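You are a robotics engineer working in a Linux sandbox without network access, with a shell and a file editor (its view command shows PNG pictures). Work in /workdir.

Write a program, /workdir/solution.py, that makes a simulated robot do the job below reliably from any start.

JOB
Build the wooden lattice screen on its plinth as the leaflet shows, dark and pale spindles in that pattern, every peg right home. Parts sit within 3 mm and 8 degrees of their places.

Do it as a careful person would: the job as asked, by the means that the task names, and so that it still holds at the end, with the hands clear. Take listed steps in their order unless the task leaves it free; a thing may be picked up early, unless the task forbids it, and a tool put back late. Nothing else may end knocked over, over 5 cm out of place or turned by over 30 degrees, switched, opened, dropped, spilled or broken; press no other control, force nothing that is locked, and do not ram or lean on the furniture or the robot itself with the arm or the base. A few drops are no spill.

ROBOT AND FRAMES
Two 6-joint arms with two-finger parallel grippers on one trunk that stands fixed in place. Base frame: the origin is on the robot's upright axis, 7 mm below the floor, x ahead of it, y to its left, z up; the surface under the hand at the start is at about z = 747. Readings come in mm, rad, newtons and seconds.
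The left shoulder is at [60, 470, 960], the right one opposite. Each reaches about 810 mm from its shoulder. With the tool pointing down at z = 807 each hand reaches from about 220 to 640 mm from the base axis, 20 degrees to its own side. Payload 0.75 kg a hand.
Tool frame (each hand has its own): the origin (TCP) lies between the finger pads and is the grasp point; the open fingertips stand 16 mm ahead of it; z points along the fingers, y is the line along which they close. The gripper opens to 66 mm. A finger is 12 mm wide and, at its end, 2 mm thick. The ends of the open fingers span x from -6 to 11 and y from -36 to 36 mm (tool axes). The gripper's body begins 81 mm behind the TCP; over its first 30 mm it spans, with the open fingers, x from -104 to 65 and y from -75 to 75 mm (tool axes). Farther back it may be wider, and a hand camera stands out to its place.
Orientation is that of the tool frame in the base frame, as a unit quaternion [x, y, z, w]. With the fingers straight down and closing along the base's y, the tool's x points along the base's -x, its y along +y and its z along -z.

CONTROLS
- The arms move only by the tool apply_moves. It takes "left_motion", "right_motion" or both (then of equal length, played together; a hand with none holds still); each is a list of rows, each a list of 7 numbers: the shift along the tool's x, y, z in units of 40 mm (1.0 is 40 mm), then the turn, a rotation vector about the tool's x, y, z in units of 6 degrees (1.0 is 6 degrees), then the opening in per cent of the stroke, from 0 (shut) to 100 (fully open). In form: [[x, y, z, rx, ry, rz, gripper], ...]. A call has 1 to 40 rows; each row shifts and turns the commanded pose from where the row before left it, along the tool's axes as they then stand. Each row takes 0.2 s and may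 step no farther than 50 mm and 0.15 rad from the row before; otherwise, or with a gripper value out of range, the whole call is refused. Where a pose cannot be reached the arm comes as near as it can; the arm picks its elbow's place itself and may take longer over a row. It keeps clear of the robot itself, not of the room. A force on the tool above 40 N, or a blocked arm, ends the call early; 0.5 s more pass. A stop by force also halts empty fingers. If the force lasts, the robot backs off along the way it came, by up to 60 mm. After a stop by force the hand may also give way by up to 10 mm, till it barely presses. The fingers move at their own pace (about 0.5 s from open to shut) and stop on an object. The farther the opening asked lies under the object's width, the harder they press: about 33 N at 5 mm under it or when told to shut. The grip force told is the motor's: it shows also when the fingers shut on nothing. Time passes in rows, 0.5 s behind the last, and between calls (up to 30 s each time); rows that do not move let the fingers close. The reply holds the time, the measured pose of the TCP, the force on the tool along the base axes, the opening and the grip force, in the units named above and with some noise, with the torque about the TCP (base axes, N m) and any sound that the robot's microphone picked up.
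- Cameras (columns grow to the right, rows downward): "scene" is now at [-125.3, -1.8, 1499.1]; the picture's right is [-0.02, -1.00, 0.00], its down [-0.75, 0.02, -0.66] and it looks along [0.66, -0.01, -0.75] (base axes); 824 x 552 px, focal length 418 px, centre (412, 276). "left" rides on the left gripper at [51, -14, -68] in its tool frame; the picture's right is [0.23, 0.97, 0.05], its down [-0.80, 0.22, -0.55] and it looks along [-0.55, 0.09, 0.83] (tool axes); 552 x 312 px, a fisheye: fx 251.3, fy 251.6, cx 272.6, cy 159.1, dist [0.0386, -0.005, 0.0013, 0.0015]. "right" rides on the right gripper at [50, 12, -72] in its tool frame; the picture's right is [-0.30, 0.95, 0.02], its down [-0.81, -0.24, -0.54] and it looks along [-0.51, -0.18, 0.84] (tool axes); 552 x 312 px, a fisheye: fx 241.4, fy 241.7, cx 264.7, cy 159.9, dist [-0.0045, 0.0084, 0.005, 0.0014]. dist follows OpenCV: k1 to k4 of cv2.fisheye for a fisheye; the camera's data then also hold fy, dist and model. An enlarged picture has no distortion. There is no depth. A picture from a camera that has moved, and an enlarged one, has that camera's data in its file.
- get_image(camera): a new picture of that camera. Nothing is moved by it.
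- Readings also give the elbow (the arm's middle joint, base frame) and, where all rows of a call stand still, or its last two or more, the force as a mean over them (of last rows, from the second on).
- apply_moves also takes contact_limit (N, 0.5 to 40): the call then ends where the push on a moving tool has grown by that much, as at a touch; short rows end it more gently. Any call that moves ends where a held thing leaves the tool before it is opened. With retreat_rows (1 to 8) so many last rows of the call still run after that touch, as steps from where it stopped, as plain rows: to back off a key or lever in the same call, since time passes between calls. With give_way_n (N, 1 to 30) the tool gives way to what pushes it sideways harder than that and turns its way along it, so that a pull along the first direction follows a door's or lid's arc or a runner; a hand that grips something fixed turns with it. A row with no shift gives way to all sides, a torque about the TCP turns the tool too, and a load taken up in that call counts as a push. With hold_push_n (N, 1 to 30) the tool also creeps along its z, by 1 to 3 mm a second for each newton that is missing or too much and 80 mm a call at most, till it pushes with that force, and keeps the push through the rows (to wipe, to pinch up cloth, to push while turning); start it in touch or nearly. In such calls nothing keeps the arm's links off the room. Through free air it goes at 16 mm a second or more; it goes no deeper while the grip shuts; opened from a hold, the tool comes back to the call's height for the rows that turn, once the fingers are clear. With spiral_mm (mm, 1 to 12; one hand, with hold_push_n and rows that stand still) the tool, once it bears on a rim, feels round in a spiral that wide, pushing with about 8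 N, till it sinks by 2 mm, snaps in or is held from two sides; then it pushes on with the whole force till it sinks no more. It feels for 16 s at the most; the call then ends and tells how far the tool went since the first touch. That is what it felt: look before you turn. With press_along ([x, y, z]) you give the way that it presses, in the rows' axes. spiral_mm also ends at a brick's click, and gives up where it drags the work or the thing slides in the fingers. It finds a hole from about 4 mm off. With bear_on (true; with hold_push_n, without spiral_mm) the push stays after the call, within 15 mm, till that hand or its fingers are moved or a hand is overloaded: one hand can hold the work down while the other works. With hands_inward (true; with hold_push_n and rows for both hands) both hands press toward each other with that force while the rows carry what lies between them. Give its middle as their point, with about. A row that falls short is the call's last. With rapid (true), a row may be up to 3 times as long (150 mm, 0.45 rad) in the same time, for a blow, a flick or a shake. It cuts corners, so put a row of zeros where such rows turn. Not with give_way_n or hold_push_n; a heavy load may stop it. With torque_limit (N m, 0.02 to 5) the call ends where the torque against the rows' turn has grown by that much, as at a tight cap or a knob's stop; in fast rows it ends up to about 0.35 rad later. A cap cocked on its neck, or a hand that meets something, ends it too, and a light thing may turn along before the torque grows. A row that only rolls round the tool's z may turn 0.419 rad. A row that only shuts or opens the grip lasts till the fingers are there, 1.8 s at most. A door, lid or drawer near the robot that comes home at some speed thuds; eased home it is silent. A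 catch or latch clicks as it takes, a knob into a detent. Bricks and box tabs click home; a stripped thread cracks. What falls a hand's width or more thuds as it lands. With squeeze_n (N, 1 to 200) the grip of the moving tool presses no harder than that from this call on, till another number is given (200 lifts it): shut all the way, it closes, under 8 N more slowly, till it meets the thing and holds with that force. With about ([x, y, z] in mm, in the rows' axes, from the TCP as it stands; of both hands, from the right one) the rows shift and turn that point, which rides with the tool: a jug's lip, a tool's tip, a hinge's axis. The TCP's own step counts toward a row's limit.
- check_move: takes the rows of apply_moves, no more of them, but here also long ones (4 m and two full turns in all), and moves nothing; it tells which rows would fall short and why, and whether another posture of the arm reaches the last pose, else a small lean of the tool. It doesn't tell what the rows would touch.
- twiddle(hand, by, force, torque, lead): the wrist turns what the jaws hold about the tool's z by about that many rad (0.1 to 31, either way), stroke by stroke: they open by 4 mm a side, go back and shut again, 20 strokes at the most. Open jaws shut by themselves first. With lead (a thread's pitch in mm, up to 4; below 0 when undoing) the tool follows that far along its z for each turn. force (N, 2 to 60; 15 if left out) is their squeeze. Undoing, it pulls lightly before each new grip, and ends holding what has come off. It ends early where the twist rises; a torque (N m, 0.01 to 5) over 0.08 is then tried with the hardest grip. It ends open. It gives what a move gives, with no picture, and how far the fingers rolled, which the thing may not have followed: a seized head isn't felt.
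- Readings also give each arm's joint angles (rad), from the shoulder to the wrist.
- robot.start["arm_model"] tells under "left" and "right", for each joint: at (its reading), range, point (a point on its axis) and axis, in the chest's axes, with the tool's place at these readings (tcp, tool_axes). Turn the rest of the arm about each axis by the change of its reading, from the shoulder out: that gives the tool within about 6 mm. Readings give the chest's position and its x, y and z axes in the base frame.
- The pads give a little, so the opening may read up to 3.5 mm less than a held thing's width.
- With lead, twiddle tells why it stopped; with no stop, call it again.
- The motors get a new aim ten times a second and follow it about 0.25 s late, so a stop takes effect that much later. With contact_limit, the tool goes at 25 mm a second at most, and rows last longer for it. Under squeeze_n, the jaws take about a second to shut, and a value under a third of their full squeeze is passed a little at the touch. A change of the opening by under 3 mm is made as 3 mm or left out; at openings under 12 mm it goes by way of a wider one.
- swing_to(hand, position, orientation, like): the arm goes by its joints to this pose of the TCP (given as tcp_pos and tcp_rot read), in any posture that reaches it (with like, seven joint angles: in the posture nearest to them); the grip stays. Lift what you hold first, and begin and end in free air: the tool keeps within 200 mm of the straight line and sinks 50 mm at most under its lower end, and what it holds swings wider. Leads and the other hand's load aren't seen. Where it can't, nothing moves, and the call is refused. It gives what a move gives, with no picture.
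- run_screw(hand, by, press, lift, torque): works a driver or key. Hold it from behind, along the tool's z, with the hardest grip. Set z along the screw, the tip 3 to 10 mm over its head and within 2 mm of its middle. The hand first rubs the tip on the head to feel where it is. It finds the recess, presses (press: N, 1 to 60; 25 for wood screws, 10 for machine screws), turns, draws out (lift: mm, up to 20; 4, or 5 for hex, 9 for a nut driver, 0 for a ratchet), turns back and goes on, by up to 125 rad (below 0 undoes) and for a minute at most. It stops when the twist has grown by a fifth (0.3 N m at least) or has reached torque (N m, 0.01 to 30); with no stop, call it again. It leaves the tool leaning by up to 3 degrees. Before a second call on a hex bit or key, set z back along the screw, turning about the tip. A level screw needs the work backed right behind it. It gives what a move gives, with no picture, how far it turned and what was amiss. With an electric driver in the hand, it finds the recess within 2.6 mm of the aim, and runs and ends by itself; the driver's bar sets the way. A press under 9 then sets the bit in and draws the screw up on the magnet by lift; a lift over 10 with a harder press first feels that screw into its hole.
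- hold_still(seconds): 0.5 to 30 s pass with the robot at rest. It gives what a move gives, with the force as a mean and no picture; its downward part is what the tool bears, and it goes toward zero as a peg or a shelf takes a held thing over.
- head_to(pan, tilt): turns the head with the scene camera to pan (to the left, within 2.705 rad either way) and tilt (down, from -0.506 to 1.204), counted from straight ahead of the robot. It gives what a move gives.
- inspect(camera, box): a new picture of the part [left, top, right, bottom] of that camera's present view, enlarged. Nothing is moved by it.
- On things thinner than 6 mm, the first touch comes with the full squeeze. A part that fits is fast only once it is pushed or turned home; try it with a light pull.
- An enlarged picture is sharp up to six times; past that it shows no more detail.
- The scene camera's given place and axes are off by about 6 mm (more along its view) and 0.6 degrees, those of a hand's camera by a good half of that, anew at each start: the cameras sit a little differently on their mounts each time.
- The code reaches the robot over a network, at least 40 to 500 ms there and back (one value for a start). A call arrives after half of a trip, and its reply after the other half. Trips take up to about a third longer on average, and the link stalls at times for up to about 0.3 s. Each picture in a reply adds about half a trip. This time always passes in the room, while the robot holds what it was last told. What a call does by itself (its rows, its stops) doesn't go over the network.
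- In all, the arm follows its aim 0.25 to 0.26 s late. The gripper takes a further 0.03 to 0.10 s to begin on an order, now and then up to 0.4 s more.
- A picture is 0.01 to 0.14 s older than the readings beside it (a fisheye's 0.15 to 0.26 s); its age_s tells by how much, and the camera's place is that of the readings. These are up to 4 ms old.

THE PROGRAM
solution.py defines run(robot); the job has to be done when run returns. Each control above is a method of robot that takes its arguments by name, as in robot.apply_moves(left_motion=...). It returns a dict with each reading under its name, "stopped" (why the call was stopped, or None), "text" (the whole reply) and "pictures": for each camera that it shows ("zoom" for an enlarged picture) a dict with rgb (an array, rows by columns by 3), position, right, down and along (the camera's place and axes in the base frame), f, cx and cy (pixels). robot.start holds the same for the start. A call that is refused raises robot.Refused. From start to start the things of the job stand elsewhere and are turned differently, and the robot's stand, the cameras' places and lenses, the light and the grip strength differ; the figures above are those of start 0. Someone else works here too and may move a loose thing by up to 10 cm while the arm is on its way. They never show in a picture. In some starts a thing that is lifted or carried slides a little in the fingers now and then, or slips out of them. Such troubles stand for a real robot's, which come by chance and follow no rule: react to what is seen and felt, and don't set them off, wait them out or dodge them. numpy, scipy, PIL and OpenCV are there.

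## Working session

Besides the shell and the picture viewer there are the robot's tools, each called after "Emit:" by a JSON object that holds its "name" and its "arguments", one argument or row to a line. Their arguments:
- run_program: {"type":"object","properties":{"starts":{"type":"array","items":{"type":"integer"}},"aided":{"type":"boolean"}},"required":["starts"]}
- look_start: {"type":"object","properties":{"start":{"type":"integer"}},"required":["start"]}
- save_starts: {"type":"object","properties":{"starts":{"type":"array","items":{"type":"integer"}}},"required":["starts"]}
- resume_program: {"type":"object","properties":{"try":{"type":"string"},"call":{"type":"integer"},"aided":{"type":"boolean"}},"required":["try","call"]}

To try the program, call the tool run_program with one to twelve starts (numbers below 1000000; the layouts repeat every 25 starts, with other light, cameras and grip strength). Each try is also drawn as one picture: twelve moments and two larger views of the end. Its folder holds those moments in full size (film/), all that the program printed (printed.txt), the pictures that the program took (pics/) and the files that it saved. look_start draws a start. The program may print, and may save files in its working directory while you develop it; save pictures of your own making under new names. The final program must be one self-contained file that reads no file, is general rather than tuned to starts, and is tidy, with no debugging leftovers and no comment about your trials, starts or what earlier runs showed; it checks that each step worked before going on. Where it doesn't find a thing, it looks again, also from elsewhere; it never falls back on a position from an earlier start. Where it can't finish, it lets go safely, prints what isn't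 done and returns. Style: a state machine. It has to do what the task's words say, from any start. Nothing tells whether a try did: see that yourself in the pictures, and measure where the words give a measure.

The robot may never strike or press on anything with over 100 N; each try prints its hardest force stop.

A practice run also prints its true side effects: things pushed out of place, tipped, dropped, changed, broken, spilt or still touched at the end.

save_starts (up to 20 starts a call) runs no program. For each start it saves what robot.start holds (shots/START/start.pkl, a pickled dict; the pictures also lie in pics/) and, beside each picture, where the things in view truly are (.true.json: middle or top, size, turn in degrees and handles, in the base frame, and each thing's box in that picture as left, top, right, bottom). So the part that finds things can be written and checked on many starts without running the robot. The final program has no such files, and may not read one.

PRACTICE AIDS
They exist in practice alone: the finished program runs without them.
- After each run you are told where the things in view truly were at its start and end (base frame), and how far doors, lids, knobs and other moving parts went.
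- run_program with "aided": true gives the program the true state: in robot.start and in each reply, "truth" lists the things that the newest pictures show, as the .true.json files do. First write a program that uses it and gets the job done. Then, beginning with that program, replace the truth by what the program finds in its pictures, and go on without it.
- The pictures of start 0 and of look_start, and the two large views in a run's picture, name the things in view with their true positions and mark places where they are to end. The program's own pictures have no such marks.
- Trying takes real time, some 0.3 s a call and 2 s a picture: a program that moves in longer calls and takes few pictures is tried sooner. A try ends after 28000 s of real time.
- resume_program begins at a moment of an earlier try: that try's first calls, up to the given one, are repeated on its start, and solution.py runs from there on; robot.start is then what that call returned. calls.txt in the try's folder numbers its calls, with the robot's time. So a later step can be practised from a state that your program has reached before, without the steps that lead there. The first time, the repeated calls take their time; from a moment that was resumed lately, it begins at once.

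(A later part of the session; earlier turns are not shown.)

```bash
cd /workdir && cat $(ls -d runs/* | tail -1)/out.txt | cut -c1-300
```

```text
[31 129s] rows w4 zz 0.9 s each 
  0  0  0  0  0  0  0  0  0  0  0  0  0  0  0  0  0  0  0  0  0  0  0  0  0  0  0  0  0  0
  7  7  7  9  9  9  9  9  9  9  9 11 11 11 11 11 11 11 11 11 11 11 11 11 11 11 11 11 11 11
 11 11 11 11 11 10 10 10 10 10 10 10 10 10 10 10 10 10 10  8  8  8  8  8  8 10  8  8 10 10
 -2 -4 -2 -4  1  5  3 -4 -2 -4 -2  1  1 -2 -0 -2 -0  3 -2 -0 -0  3  3  3 -2  1  1  1 -6 -2
  0  2  0 -2 -4  3  1  0  0  0 -2  5  1 -1 -3  1  3  5  7  9  0 -1  1  3  5  7  0  2  4  6
 -7  6 -1  9 -7 -3-12  4 -3  6 -3  2 -8  0 -5  6 -3  0 -3  2 -7 -3-12  2 -1  2-10  4  2  2
[61 156s] rows w0 zz 0.9 s each 
 -2 -4 -4 -4 -1 -3 -3 -5 -4 -4 -2 -3 -5 -3 -2  0  2  2  4  3  2  2  4  1  1  1  1  3  2  2
 11 11 11 11 11 11 11 11 11 11 11 11 11 11 11 11 11 11 11 11 11 11 11 11 11 11 11 11 11 11
 10 10 10  8  8  8  8  8  8  8  8  8  8  8  8  8  8  8  8  8  4  4  4  4  6  6  6  6  6  6
  5  1  1  1 -2 -4  5  3  3  3 -0 -2  7  5  1  8 -6 -0  1  1  1  1 -0  7  3  1  1 -4 -2 -2
  1  1  6  6  6  6  4  4  8  8  8  8  8  8  6  6  4  4  4  6  9  8  8  6 -1 -1 -1 -1 -1  4
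-10  2-10  2 -7  6 -8  2-14  0 -8  2-12 -1 -8 -5  2  0-10  2-14 -1  0 -5 -5  0-12  4-10  6
[81 173s] rows w1 zz 0.8 s each 
  2  2  2  2  2  0  0  0  0  0  0  0  0  0  0  0  0  0  0  0
  8  7  7  9  6  5  7  6  7  4  6  6  9  7  8  5  4  4  4  5
  6  6  6  6  8 10 10 10 10 10 10 10 10 10 10 10 10 10 10 10
 -2 -2 -6 -2 -2  1 -0 -0 -0  3 -0  1 -2 -4 -2 -2 -0  5 -2 -0
  2  2  2  2 -3 -3  2  2 -3 -3 -1  1  2  2  2  2 -1 -1 -1 -1
 -7  7  2  6 -7 -5  0  7 -3 -1 -5 -1 -3  7 -1  6 -5 -3 -5  2
[111 198s] swing w4 zz 0.9 s each 
  0  0  0  0  0  0  0  0  0  0  0  0  0  0  0  0  0  0  0  0  0  0  0  0  0  0  0  0  0  0
  7  7  8  8  8  8  8  8  8  8  8  8  8  8  8  8  8 10 10 10 10 10 10 10 10 10 10 10 10 10
 10 11 10 10 10 10 10 10 10 10 10 10 10 10 10 10 10 10  8  8 10 10  8  8  8  8 10  8  8  8
 -6  1  1 -0  1  1 -6 -2  3  1 -4 -6 -0  1  1 -0 -6 -6 -4 -2 -2 -0 -0 -4 -2  1  1  1 -0  3
 -1  0 -2  1 -1 -3  1 -1 -3 -5  0 -2 -4  1 -1  4  6  8  1  0  4  6 -1  1  3  3  7  9  2  2
  0  4 -7  2 -7  0 -1  7 -7  2 -1 11 -5  0 -8  2  0  7  0  6 -3  2 -8  4 -3  0 -8 -1  0 -1
[141 224s] swing w0 zz 0.9 s each 
 -2 -2 -4 -4 -4 -5 -3 -3 -5 -2 -1 -3 -1 -2 -4  0  2  4  3  3  2  4  4  2  3  3  1  3  2  4
 10 10 10 12 10 12 12 12 12 12 12 12 12 12 12 12 12 12 12 12 12 12 12 12 12 12 12 12 12 10
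  8  8  8  8  8  8  8  8  8  8  8  8  8  8  8  8  8  8  8  8  8  8  8  8  8 10 10 10 10 10
  3 -0  1  1  1  1  3  1  3 -2 -4 -2 -2 -0 -2 -6 -0 -0 -0  1  3 -4 -4 -4 -2 -2 -2 -7 -0 -7
  2  4  4  4  4  1  1 -1 -1 -1 -1 -1 -1  1  1  2  4  2  1 -3 -3 -1 -1  1  1 -3 -3 -3 -3 -1
-10  4-10  0-12  0-12  0-14  0 -1 -1 -1  2 -1 11 -5  9 -7  4-10  4  2  4-10  6 -8  7-10  7
[161 241s] swing w1 zz 0.9 s each 
  4  2  0  0  0  0  0  0  0  0  0  0  0  0  0  0  0  0  0  0
  9  6  8  7  7 10  7  9  9  6  9  7  8  7  5  8  6  7 11 10
 10 10 10 10 10  8  8  8  8  8  8  6  6  6  6  6  6  6  6  8
 -2  1 -2 -4 -2  1  1  1 -2 -0 -2 -0 -0 -0  1 -0 -4 -2 -2 -0
 -1  1  2  2  1  6  2  1  4 -5  6 -1  4  4 -1 -1 -1 -1  4  2
 -3 -3 -7  2 -7 -1-12  2 -3  0 -5  0 -8  0-12  0 -3  0 -8 -1
[161 241s] real 260 s, cpu 1 s
```

```bash
cd /workdir
python3 -c "
import cv2,numpy as np,glob
f=sorted(glob.glob('runs/009_start0/pics/*zoom.png'))[6:22]
ims=[cv2.resize(cv2.imread(x),(276,276),interpolation=cv2.INTER_AREA) for x in f]
cv2.imwrite('tmp/a.png',np.vstack([np.hstack(ims[k:k+4]) for k in range(0,16,4)]))
"
```

```text
(no output)
```

View /workdir/tmp/a.png

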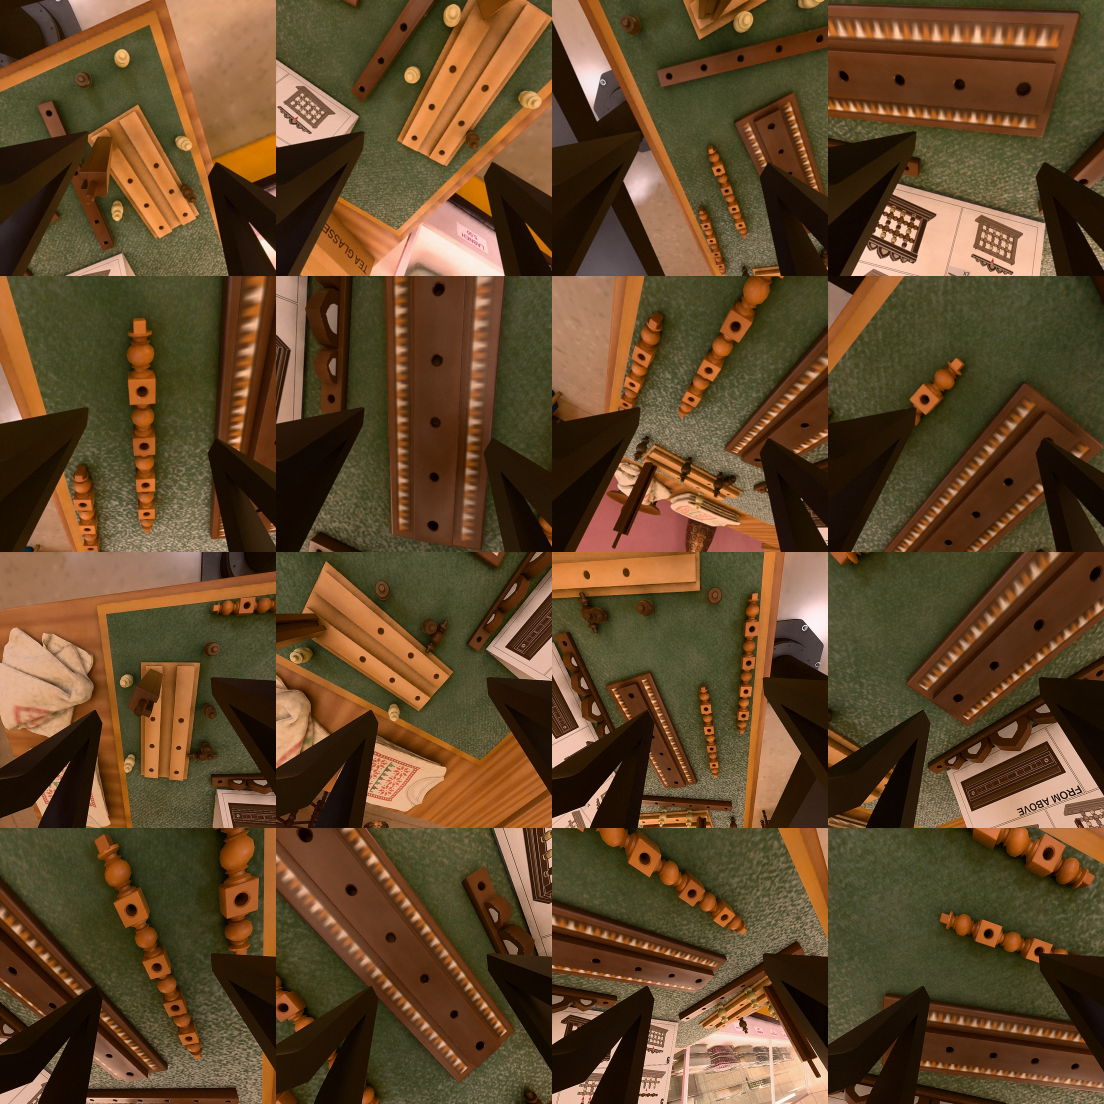

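```bash
cd /workdir && wc -l src/*.py exp/*.py tools/*.py && cat src/00_geometry.py src/10_camera.py
```

```text
  108 src/00_geometry.py
   71 src/10_camera.py
  228 src/20_arm.py
  190 src/30_mat.py
  179 src/40_shapes.py
  141 src/50_fitting.py
   69 exp/base.py
   28 exp/cam.py
   63 exp/dev.py
    5 exp/e1.py
   28 exp/e2.py
   33 exp/e3.py
   27 exp/e4.py
   49 exp/e5.py
   22 exp/e6.py
   32 exp/e_cal.py
   15 exp/e_ins.py
   58 exp/mat.py
   17 tools/a1.py
   12 tools/a2.py
   27 tools/a3.py
   26 tools/a4.py
   19 tools/a5.py
   47 tools/a6.py
   23 tools/a7.py
   15 tools/a8.py
   15 tools/b1.py
   34 tools/b2.py
   13 tools/build.py
   35 tools/lib.py
   15 tools/ls_starts.py
   24 tools/plot.py
 1668 total
"""Builds the wooden lattice screen on its plinth, as its leaflet shows.

Lengths are in mm, angles in rad unless said otherwise; poses are 4 x 4 frames in the base frame.
"""
import itertools

import cv2
import numpy as np

cv2.setNumThreads(1)

UP = np.array([0.0, 0.0, 1.0])


class Setback(Exception):
    """A step did not work; it may be tried again."""


# ---------------------------------------------------------------- geometry

def unit(v):
    v = np.asarray(v, float)
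    return v / (np.linalg.norm(v, axis=-1, keepdims=True) + 1e-12)


def norm(v):
    return np.linalg.norm(v, axis=-1)


def turn(vector):
    """The rotation matrix of a rotation vector."""
    return cv2.Rodrigues(np.array(vector, float))[0]


def turn_of(matrix):
    """The rotation vector of a rotation matrix."""
    skew = 0.5 * np.array([matrix[2, 1] - matrix[1, 2], matrix[0, 2] - matrix[2, 0], matrix[1, 0] - matrix[0, 1]])
    if np.trace(matrix) > 2.9999:
        return skew
    return cv2.Rodrigues(np.ascontiguousarray(matrix))[0].ravel()


def about_y(angle):
    c, s = np.cos(angle), np.sin(angle)
    return np.array([[c, 0, s], [0, 1, 0], [-s, 0, c]])


def about_z(angle):
    c, s = np.cos(angle), np.sin(angle)
    return np.array([[c, -s, 0], [s, c, 0], [0, 0, 1]])


def wrap(angle):
    return (angle + np.pi) % (2 * np.pi) - np.pi


def heading(v):
    return np.arctan2(v[1], v[0])


def frame(rotation=None, position=(0, 0, 0)):
    pose = np.eye(4)
    if rotation is not None:
        pose[:3, :3] = rotation
    pose[:3, 3] = position
    return pose


def inverse(pose):
    return frame(pose[:3, :3].T, -pose[:3, :3].T @ pose[:3, 3])


def carry(pose, points):
    """Points given in a frame, in that frame's parent."""
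    return np.asarray(points) @ pose[:3, :3].T + pose[:3, 3]


def local(pose, points):
    """Points given in a frame's parent, in that frame."""
    return (np.asarray(points) - pose[:3, 3]) @ pose[:3, :3]


def shifted(pose, shift):
    return frame(pose[:3, :3], pose[:3, 3] + shift)


def nudged(pose, step):
    """The pose shifted by step[:3] and turned about its own origin by step[3:6], in the parent's axes."""
    return frame(turn(step[3:6]) @ pose[:3, :3], pose[:3, 3] + step[:3])


def step_between(start, end):
    return np.r_[end[:3, 3] - start[:3, 3], turn_of(end[:3, :3] @ start[:3, :3].T)]


def quaternion(matrix):
    vector = turn_of(matrix)
    half = norm(vector) / 2
    return [*map(float, unit(vector) * np.sin(half)), float(np.cos(half))]


def jacobian(function, x, eps=1e-3):
    value = function(x)
    return value, np.array([(function(x + eps * e) - value) / eps for e in np.eye(len(x))]).T


def blur(image, sigma):
    return cv2.GaussianBlur(image, (0, 0), sigma)
# ---------------------------------------------------------------- cameras

def camera_pose(picture):
    u, _, v = np.linalg.svd(np.array([picture["right"], picture["down"], picture["along"]]).T)
    return frame(u @ v, picture["position"])


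class View:
    """A pinhole picture, and the pose of the camera that took it."""

    def __init__(self, picture, owner):
        self.rgb = np.ascontiguousarray(picture["rgb"])
        self.f = float(picture["f"])
        self.centre = np.array([picture["cx"], picture["cy"]]) - 0.5
        self.size = np.array(self.rgb.shape[1::-1])
        self.owner = owner
        self.read_pose = camera_pose(picture)
        self.opening = getattr(owner, "opening", None)
        self.pose = owner.true_camera(self.read_pose)

    @property
    def eye(self):
        return self.pose[:3, 3]

    @property
    def solids(self):
        """The fingers that stand in a hand camera's way."""
        if self.opening is None:
            return np.zeros((0, 6, 4))
        return finger_planes(self.pose @ inverse(self.owner.mount), self.opening, 0.6)

    def project(self, points):
        seen = local(self.pose, points)
        return self.centre + self.f * seen[..., :2] / np.maximum(seen[..., 2:], 1.0)

    def rays(self, pixels):
        flat = (np.asarray(pixels, float) - self.centre) / self.f
        return unit(np.concatenate([flat, np.ones_like(flat[..., :1])], -1)) @ self.pose[:3, :3].T

    def on_level(self, pixels, z):
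        rays = self.rays(pixels)
        return self.eye + rays * (z - self.eye[2]) / rays[..., 2:]

    def inside(self, pixels, margin=2):
        return ((pixels > margin) & (pixels < self.size - 1 - margin)).all(-1)


class Head:
    """The scene camera."""

    def __init__(self, robot):
        self.robot = robot
        self.error = np.zeros(6)
        self.whole = None

    def true_camera(self, read_pose):
        return nudged(read_pose, self.error)

    def overview(self, pan=0.0, tilt=0.82):
        self.robot.head_to(pan=pan, tilt=tilt)
        self.robot.hold_still(seconds=0.5)
        self.whole = View(self.robot.get_image(camera="scene")["pictures"]["scene"], self)
        return self.whole

    def look(self, point, radius):
        """An enlarged view of what lies within radius of a point."""
        middle = self.whole.project(point)
        half = max(radius * self.whole.f / local(self.whole.pose, point)[2], self.whole.size[1] / 12)
        middle = np.clip(middle, half, self.whole.size - half)
        box = [int(round(v)) for v in (*(middle - half), *(middle + half))]
        return View(self.robot.inspect(camera="scene", box=box)["pictures"]["zoom"], self)
```

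```bash
cd /workdir && cat src/20_arm.py src/30_mat.py
```

```text
# ---------------------------------------------------------------- arms

UPPER_ARM = np.array([59.55, 0.0, 300.0])
FOREARM = 300.0
HAND = 200.0
STROKE = 66.0
JOINT_LOW = np.array([-3.0, -1.75, 0.42, -2.9, -1.72, -2.9])
JOINT_HIGH = np.array([3.0, 1.17, 2.85, 2.9, 2.08, 2.9])
JOINT_JERK = np.array([1.6, 2.5, 2.2, 2.5, 2.5, 4.0]) * 1e-3


class Arm:
    """One arm with its gripper and camera. Its angles and poses are true ones: readings plus offsets."""

    def __init__(self, robot, side):
        self.robot = robot
        self.side = side
        self.sign = -1.0 if side == "left" else 1.0
        self.shoulder = np.array([60.0, -470.0 * self.sign, 960.0])
        self.offsets = np.zeros(6)
        self.mount_error = np.zeros(6)
        self.lens = robot.start["pictures"][side]
        self.read(robot.start)
        self.read_mount = inverse(self.tool_at(self.read_joints)) @ camera_pose(self.lens)
        self.aim = self.read_joints.copy()
        self.bias = np.zeros(6)
        self.grip = STROKE

    # kinematics

    def links(self, q):
        """The elbow, the wrist, the six joint axes and the tool's pose."""
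        waist = about_z(self.sign * q[0])
        upper = waist @ about_y(q[1])
        fore = upper @ about_y(q[2])
        rolled = fore @ about_z(self.sign * q[3])
        tool = rolled @ about_y(q[4]) @ about_z(self.sign * q[5])
        elbow = self.shoulder + upper @ UPPER_ARM
        wrist = elbow + FOREARM * fore[:, 2]
        axes = np.array([self.sign * UP, waist[:, 1], waist[:, 1], self.sign * fore[:, 2], rolled[:, 1],
                         self.sign * tool[:, 2]])
        return elbow, wrist, axes, frame(tool, wrist + HAND * tool[:, 2])

    def tool_at(self, q):
        return self.links(q)[3]

    def motion_per_joint(self, q, point):
        """How a point that rides with the tool shifts and turns with each joint."""
        elbow, wrist, axes, _ = self.links(q)
        pivots = np.array([self.shoulder, self.shoulder, elbow, wrist, wrist, wrist])
        return np.vstack([np.cross(axes, point - pivots).T, axes.T])

    def postures(self, pose):
        """The joint angles that give a tool pose, with the wrist either way round."""
        wrist = pose[:3, 3] - HAND * pose[:3, 2] - self.shoulder
        upper, kink = np.hypot(UPPER_ARM[0], UPPER_ARM[2]), np.arctan2(UPPER_ARM[0], UPPER_ARM[2])
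        cosine = (wrist @ wrist - upper ** 2 - FOREARM ** 2) / (2 * upper * FOREARM)
        bend = np.arccos(min(max(cosine, -1.0), 1.0))
        lean = (np.arctan2(np.hypot(wrist[0], wrist[1]), wrist[2])
                - np.arctan2(FOREARM * np.sin(bend), upper + FOREARM * np.cos(bend)))
        rest = (about_z(heading(wrist)) @ about_y(lean + bend)).T @ pose[:3, :3]
        q = np.array([self.sign * heading(wrist), lean - kink, bend + kink, self.sign * heading(rest[:, 2]),
                      np.arctan2(np.hypot(rest[0, 2], rest[1, 2]), rest[2, 2]),
                      self.sign * np.arctan2(rest[2, 1], -rest[2, 0])])
        return q, np.array([*q[:3], wrap(q[3] + np.pi), -q[4], wrap(q[5] + np.pi)])

    def nearest_posture(self, pose, near):
        return min(self.postures(pose), key=lambda q: np.abs(q - near).sum())

    def reach(self, pose, near=(0, 0, 0, 0, 3, 0)):
        """The joint angles within their ranges that give a tool pose, or None."""
        usable = [q for q in self.postures(pose) if (q > JOINT_LOW).all() and (q < JOINT_HIGH).all()]
        return min(usable, key=lambda q: np.abs(q - near).sum(), default=None)

    # readings

    def read(self, reply):
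        x, y, z, w = unit(reply[self.side + "_tcp_rot"])
        pose = frame(turn(unit([x, y, z]) * 2 * np.arctan2(norm([x, y, z]), w)), reply[self.side + "_tcp_pos"])
        self.read_joints = self.nearest_posture(pose, np.delete(reply[self.side + "_joint angles"], 2))
        self.opening = float(reply[self.side + "_opening"])
        self.force = np.array(reply.get(self.side + "_mean force", reply[self.side + "_ft_force"]))
        self.stopped = reply["stopped"]
        self.report = reply["text"]

    @property
    def joints(self):
        return self.read_joints + self.offsets

    @property
    def pose(self):
        return self.tool_at(self.joints)

    @property
    def mount(self):
        return nudged(self.read_mount, self.mount_error)

    def joints_behind(self, read_camera):
        """The joint readings that belong to a camera pose as read."""
        return self.nearest_posture(read_camera @ inverse(self.read_mount), self.read_joints)

    def true_camera(self, read_camera):
        return self.tool_at(self.joints_behind(read_camera) + self.offsets) @ self.mount

    def look(self, point=None, radius=None):
        """An enlarged view of what lies within radius of a point, or else the widest one."""
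        size = np.array(self.lens["rgb"].shape[1::-1])
        middle, half = np.array([self.lens["cx"], 0.0]), 0.44 * size[1]
        if point is not None:
            seen = local(self.pose @ self.mount, point)
            angle = np.arctan2(norm(seen[:2]), seen[2])
            middle = np.array([self.lens["cx"], self.lens["cy"]]) + self.lens["f"] * angle * unit(seen[:2])
            half = np.clip(self.lens["f"] * np.arctan(radius / norm(seen)), size[0] / 12, half)
        middle = np.clip(middle, half, size - half)
        box = [int(round(v)) for v in (*(middle - half), *(middle + half))]
        view = View(self.robot.inspect(camera=self.side, box=box)["pictures"]["zoom"], self)
        view.read_joints = self.joints_behind(view.read_pose)
        return view

    # motion

    def lag(self, q, way):
        """How far the joints come to rest from their aim after moving this way: sag and friction."""
        elbow, wrist, axes, tool = self.links(q)
        out = np.cross(axes[1], UP)
        load = out @ (8.2 * elbow + 8.1 * wrist + 3.1 * tool[:3, 3] - 19.4 * self.shoulder) / 1000
        sag = np.array([0, 2.1 * load + 0.7, 6 + 1.4 * load, 0, -1, 0])
        friction = np.array([1.5, 1.47 * load + 3.7, 5.4, 2.4, 3.5, 4.0])
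        return (sag - way * friction) * 1e-3

    def swing(self, q):
        """Goes by the joints, through free air."""
        aim = q - self.offsets - self.lag(q, np.tanh((q - self.joints) / 0.004))
        pose = self.tool_at(aim)
        try:
            reply = self.robot.swing_to(hand=self.side, position=pose[:3, 3].tolist(),
                                        orientation=quaternion(pose[:3, :3]), like=np.insert(aim, 2, 0).tolist())
        except self.robot.Refused:
            return self.follow([q])
        self.aim, self.bias = aim, np.zeros(6)
        self.read(reply)

    def rows_to(self, aims):
        rows, before = [], self.aim
        for aim in aims:
            change = aim - before
            count = int(max(np.abs(change[:3]).sum() / 0.07, np.abs(change).sum() / 0.145)) + 1
            poses = [self.tool_at(before + change * k / count) for k in range(count + 1)]
            for start, end in zip(poses, poses[1:]):
                step = inverse(start) @ end
                rows.append([*map(float, step[:3, 3] / 40), *map(float, np.degrees(turn_of(step[:3, :3])) / 6),
                             float(100 * self.grip / STROKE)])
            before = aim
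        return rows

    def play(self, aims, **options):
        rows = self.rows_to(aims)
        self.aim = aims[-1]
        for first in range(0, len(rows), 40):
            self.read(self.robot.apply_moves(**{self.side + "_motion": rows[first:first + 40]}, **options))
            if self.stopped:
                self.aim, self.bias = self.read_joints - self.lag(self.joints, 0), np.zeros(6)
                break

    def follow(self, path, **options):
        """Passes through joint postures, aiming past each by what the joints will lag."""
        aims, before = [], self.joints
        for q in path:
            way = np.tanh((q - before) / 0.001)
            if not aims and len(path) > 1:
                aims.append(before - self.offsets - self.lag(before, 0.8 * way) - self.bias)
            aims.append(q - self.offsets - self.lag(q, way) - self.bias)
            before = q
        self.play(aims, **options)
        if not self.stopped:
            self.bias += 0.6 * np.abs(way) * np.clip(self.joints - before, -0.008, 0.008)

    def line(self, start, goal, step, near):
        """Joint postures along the straight line between two poses, or None where it leaves the reach."""
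        change = step_between(start, goal)
        count = int(max(norm(change[:3]) / step, norm(change[3:]) / (0.005 * step))) + 1
        path = []
        for k in range(1, count + 1):
            q = self.reach(nudged(start, change * k / count), near)
            if q is None or np.abs(q - near).max() > 0.03 * step + 0.1:
                return None
            path.append(q)
            near = q
        return path

    def glide(self, goal, step=12.0):
        """Moves the tool along a straight line, by so many mm a row."""
        path = self.line(self.pose, goal, step, self.joints)
        if path is None:
            raise Setback("a straight move leaves the arm's reach")
        self.follow(path)

    def settle(self, goal, point=(0, 0, 0), slack=(0.5, 0.5, 2.0, 0.015, 0.015, 0.015), tries=5):
        """Trims the pose of a point of the tool, with those joints whose jerk costs least. Returns the miss."""
        tip = frame(position=point)
        for attempt in range(tries + 1):
            now = self.pose @ tip
            miss = step_between(now, goal @ tip) / slack
            if norm(miss) < 1.4 or attempt == tries:
                return miss * slack
            effect = self.motion_per_joint(self.joints, now[:3, 3]) / np.array(slack)[:, None]
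            best, best_cost = None, np.inf
            for used in itertools.product((0.0, 1.0), repeat=6):
                part = effect * used
                change = np.linalg.solve(part.T @ part + 100 * np.eye(6), part.T @ miss)
                cost = norm(part @ change - miss) ** 2 + ((part * JOINT_JERK) ** 2).sum()
                if any(used) and cost < best_cost:
                    best, best_cost = change, cost
            self.follow([self.joints + best])

    def set_grip(self, opening, **options):
        self.grip = float(np.clip(opening, 0, STROKE))
        self.play([self.aim], **options)

    def leaning(self, position, lean, veer=0.0, roll=0.0):
        """A tool pose that points down and leans outward, in degrees: veer turns the lean, roll the tool."""
        lean, veer, roll = np.radians([lean, self.sign * veer, self.sign * roll])
        way = heading(np.asarray(position) - self.shoulder) + veer
        return frame(about_z(way) @ about_y(np.pi - lean) @ about_z(roll), position)

    @property
    def rest(self):
        return self.reach(self.leaning(self.shoulder + [190, 0, 150], 0))
# ---------------------------------------------------------------- the mat, and calibration on it

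def log_colour(rgb):
    return np.log(np.asarray(rgb, np.float32) + 4)


def greenness(logs):
    return 1.3 * logs[..., 1] - logs[..., 0] - 0.3 * logs[..., 2]


def like_felt(logs, felt, slack=1.0):
    """Where log colours are those of the mat's felt."""
    change = logs - felt
    tint = np.hypot((change[..., 1] - change[..., 0]) / 0.16, (change[..., 1] - change[..., 2]) / 0.25)
    return (tint < slack) & (np.abs(change[..., 1]) < 0.6 * slack)


def felt_colour(logs):
    """The log colour of the felt, from pixels of which a good share shows it."""
    logs = logs[(logs[:, 1] > np.log(40)) & (logs[:, 1] < np.log(235))]
    if len(logs) < 200:
        return None
    green = logs[:, 1] - logs[:, 0] + 0.3 * np.minimum(logs[:, 1] - logs[:, 2], 0.5)
    return np.median(logs[green >= np.percentile(green, 75)], 0)


class Chart:
    """A level grid of cells: rows run along a frame's x, columns along its y."""

    def __init__(self, pose, low, high, cell):
        self.pose, self.low, self.cell = pose, np.array(low, float), cell
        self.shape = tuple(int(v) for v in (np.array(high) - low) / cell)

    def points(self, cells, height=0.0):
        flat = self.low + np.asarray(cells) * self.cell
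        return carry(self.pose, np.concatenate([flat, np.full_like(flat[..., :1], height)], -1))

    def cells(self, points):
        return (local(self.pose, points)[..., :2] - self.low) / self.cell

    def draw(self, view, image, height=0.0):
        """A view's image as it falls on the grid at a height, and where it does."""
        coarse = np.meshgrid(*(np.arange(-4, n + 4, 4) + 1.5 for n in self.shape), indexing="ij")
        pixels = np.clip(view.project(self.points(np.stack(coarse, -1), height)), -2000, 3000).astype(np.float32)
        pixels = cv2.resize(pixels, None, fx=4, fy=4)[4:4 + self.shape[0], 4:4 + self.shape[1]]
        return cv2.remap(image, pixels, None, cv2.INTER_LINEAR), view.inside(pixels)


def find_mat(view, z):
    """The pose of the green mat: x away from the robot, y to the left."""
    chart = Chart(frame(position=(0, 0, z)), (100, -900), (1100, 900), 3.0)
    logs = blur(log_colour(chart.draw(view, view.rgb)[0]), 1)
    felt = felt_colour(logs[70:190, 210:390].reshape(-1, 3))
    if felt is None:
        return None
    mask = cv2.morphologyEx(like_felt(logs, felt).astype(np.uint8), cv2.MORPH_OPEN, np.ones((3, 3)))
    count, labels, stats, _ = cv2.connectedComponentsWithStats(cv2.dilate(mask, np.ones((13, 13))))
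    if count < 2:
        return None
    cells = np.argwhere((labels == 1 + np.argmax(stats[1:, cv2.CC_STAT_AREA])) & (mask > 0))
    middle, size, angle = cv2.minAreaRect(cells.astype(np.float32))
    if not (650 < max(size) * chart.cell < 1000 and 380 < min(size) * chart.cell < 650):
        return None
    return frame(about_z(np.radians((angle + 45) % 90 - 45)), chart.points(middle))


class Mat:
    """A map of the speckle of the felt, against which any camera's pose can be measured."""

    HALF = np.array([270, 430])
    PATCH = 32

    def __init__(self, pose, views):
        self.pose = pose
        self.chart = Chart(pose, -self.HALF - 60, self.HALF + 60, 1.0)
        layers = [self.speckle(view, self.chart) for view in views]
        seen = sum(mask for _, mask in layers)
        self.map = sum(speckle for speckle, _ in layers) / np.maximum(seen, 1)
        self.known = (seen > 0).astype(np.float32)

    @property
    def z(self):
        return self.pose[2, 3]

    @staticmethod
    def speckle(view, chart):
        rgb, seen = chart.draw(view, view.rgb)
        logs = log_colour(rgb)
        smooth = blur(logs, 1.5)
        felt = felt_colour(smooth[::3, ::3][seen[::3, ::3]])
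        mask = seen & (like_felt(smooth, felt, 1.4) if felt is not None else False)
        mask = cv2.erode(mask.astype(np.uint8), np.ones((5, 5))).astype(np.float32)

        def mean(image, sigma):
            return blur(image * mask, sigma) / (blur(mask, sigma) + 1e-4)

        grey = logs.mean(2)
        band = (mean(grey, 0.7) - mean(grey, 2.5)) * mask
        return band / np.sqrt(mean(band * band, 4) + 2e-5), mask

    def match(self, view, search):
        """Pixels of a view, and the points of the map that they show."""
        corners = view.rays(np.array([[0, 0], [0, 1], [1, 0], [1, 1]]) * view.size)
        reach = np.minimum((view.eye[2] - self.z) / np.maximum(-corners[:, 2:], 1e-3), 480)
        cells = self.chart.cells(view.eye + corners * reach)
        low = np.maximum(cells.min(0), 55).astype(int)
        high = np.minimum(cells.max(0), np.array(self.chart.shape) - 55).astype(int)
        size, pairs = self.PATCH, []
        if (high - low > size).all():
            speckle, mask = self.speckle(view, Chart(self.pose, self.chart.low + low, self.chart.low + high, 1.0))
            stride = int(np.clip(np.sqrt(mask.sum() / 70), 14, 32))
            for i, j in itertools.product(*(range(0, n - size, stride) for n in mask.shape)):
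                felt = mask[i:i + size, j:j + size]
                if felt.mean() < 0.4:
                    continue
                a, b = low + (i, j) - search
                area = self.map[a:a + size + 2 * search, b:b + size + 2 * search]
                score = cv2.matchTemplate(area, speckle[i:i + size, j:j + size], cv2.TM_CCORR) / felt.sum()
                _, best, _, (v, u) = cv2.minMaxLoc(score)
                if best < 0.35 or min(u, v) == 0 or max(u, v) == 2 * search:
                    continue
                middle = np.argwhere(felt * self.known[a + u:a + u + size, b + v:b + v + size]).mean(0)
                fine = [peak_offset(score[u - 1:u + 2, v]), peak_offset(score[u, v - 1:v + 2])]
                pairs.append([low + (i, j) + middle, middle + (a + u, b + v) + fine])
        points = self.chart.points(np.reshape(pairs, (-1, 2, 2)))
        return view.project(points[:, 0]), points[:, 1]

    def locate(self, view, searches, doubt):
        """Corrects a view's pose, which is in doubt by so many mm. Returns the matches that agree with it."""
        start, step = view.pose, np.zeros(6)
        spread = doubt * np.array([1, 1, 1, 0.003, 0.003, 0.003])
        for search in searches:
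            pixels, points = self.match(view, search)
            if len(pixels) < 8:
                view.pose = start
                return None

            def misses(x):
                view.pose = nudged(start, x * spread)
                return (view.project(points) - pixels).ravel() * 250 / view.f

            for scale in np.geomspace(search, 0.4, 7):
                miss, slope = jacobian(misses, step)
                weight = np.repeat(1 / (scale ** 2 + norm(miss.reshape(-1, 2)) ** 2), 2)
                step = step - np.linalg.solve(slope.T * weight @ slope + np.eye(6), slope.T @ (weight * miss) + step)
            good = norm(misses(step).reshape(-1, 2)) < 0.8
        if good.sum() < max(8, 0.6 * len(good)):
            view.pose = start
            return None
        return pixels[good], points[good]


def peak_offset(three):
    """Where the parabola through three samples peaks, from the middle one."""
    return 0.5 * (three[0] - three[2]) / np.minimum(three[0] - 2 * three[1] + three[2], -1e-9)


def calibrate(head, arms, mat, sightings):
    """Fits the errors of the head, the joints and the hand cameras to sightings of the mat. Returns its height."""
    arm_spread = [0.02, 0.012, 0.015, 0.06, 0.02, 0.06, 3.5, 3.5, 3.5, 0.005, 0.005, 0.002]
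    spread = np.array([7, 7, 7, 0.012, 0.012, 0.012, 15] + 2 * arm_spread)
    eye = head.whole.read_pose[:3, 3]

    def misses(x, view, pixels, points, wobble=0.0):
        x = x * spread
        own = x[7 + 12 * arms.index(view.owner):][:12]
        rays = (points - eye) @ turn(x[3:6]).T
        points = eye + x[:3] + rays * (mat.z + x[6] - eye[2] - x[2]) / rays[:, 2:]
        view.pose = view.owner.tool_at(view.read_joints + own[:6] + wobble) @ nudged(view.owner.read_mount, own[6:])
        return (view.project(points) - pixels).ravel() * 500 / view.f

    x = np.zeros(len(spread))
    for iteration in range(5):
        normal, pull = np.eye(len(x)), x.copy()
        for sighting in sightings:
            miss, slope = jacobian(lambda x: misses(x, *sighting), x)
            loose = jacobian(lambda w: misses(x, *sighting, 0.0007 * w), np.zeros(6))[1]
            both = np.c_[slope, miss]
            weighed = both - loose @ np.linalg.solve(loose.T @ loose + np.eye(6), loose.T @ both)
            trust = 1 / max(1.0, miss @ weighed[:, -1] / (30 + 0.5 * len(miss))) ** 2 if iteration > 1 else 1.0
            normal += trust * slope.T @ weighed[:, :-1]
            pull += trust * slope.T @ weighed[:, -1]
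        x = x - np.linalg.solve(normal, pull)
    for sighting in sightings:
        misses(x, *sighting)
    x = x * spread
    head.error = x[:6]
    for arm, own in zip(arms, x[7:].reshape(2, 12)):
        arm.offsets, arm.mount_error = own[:6], own[6:]
    return mat.z + x[6]
```

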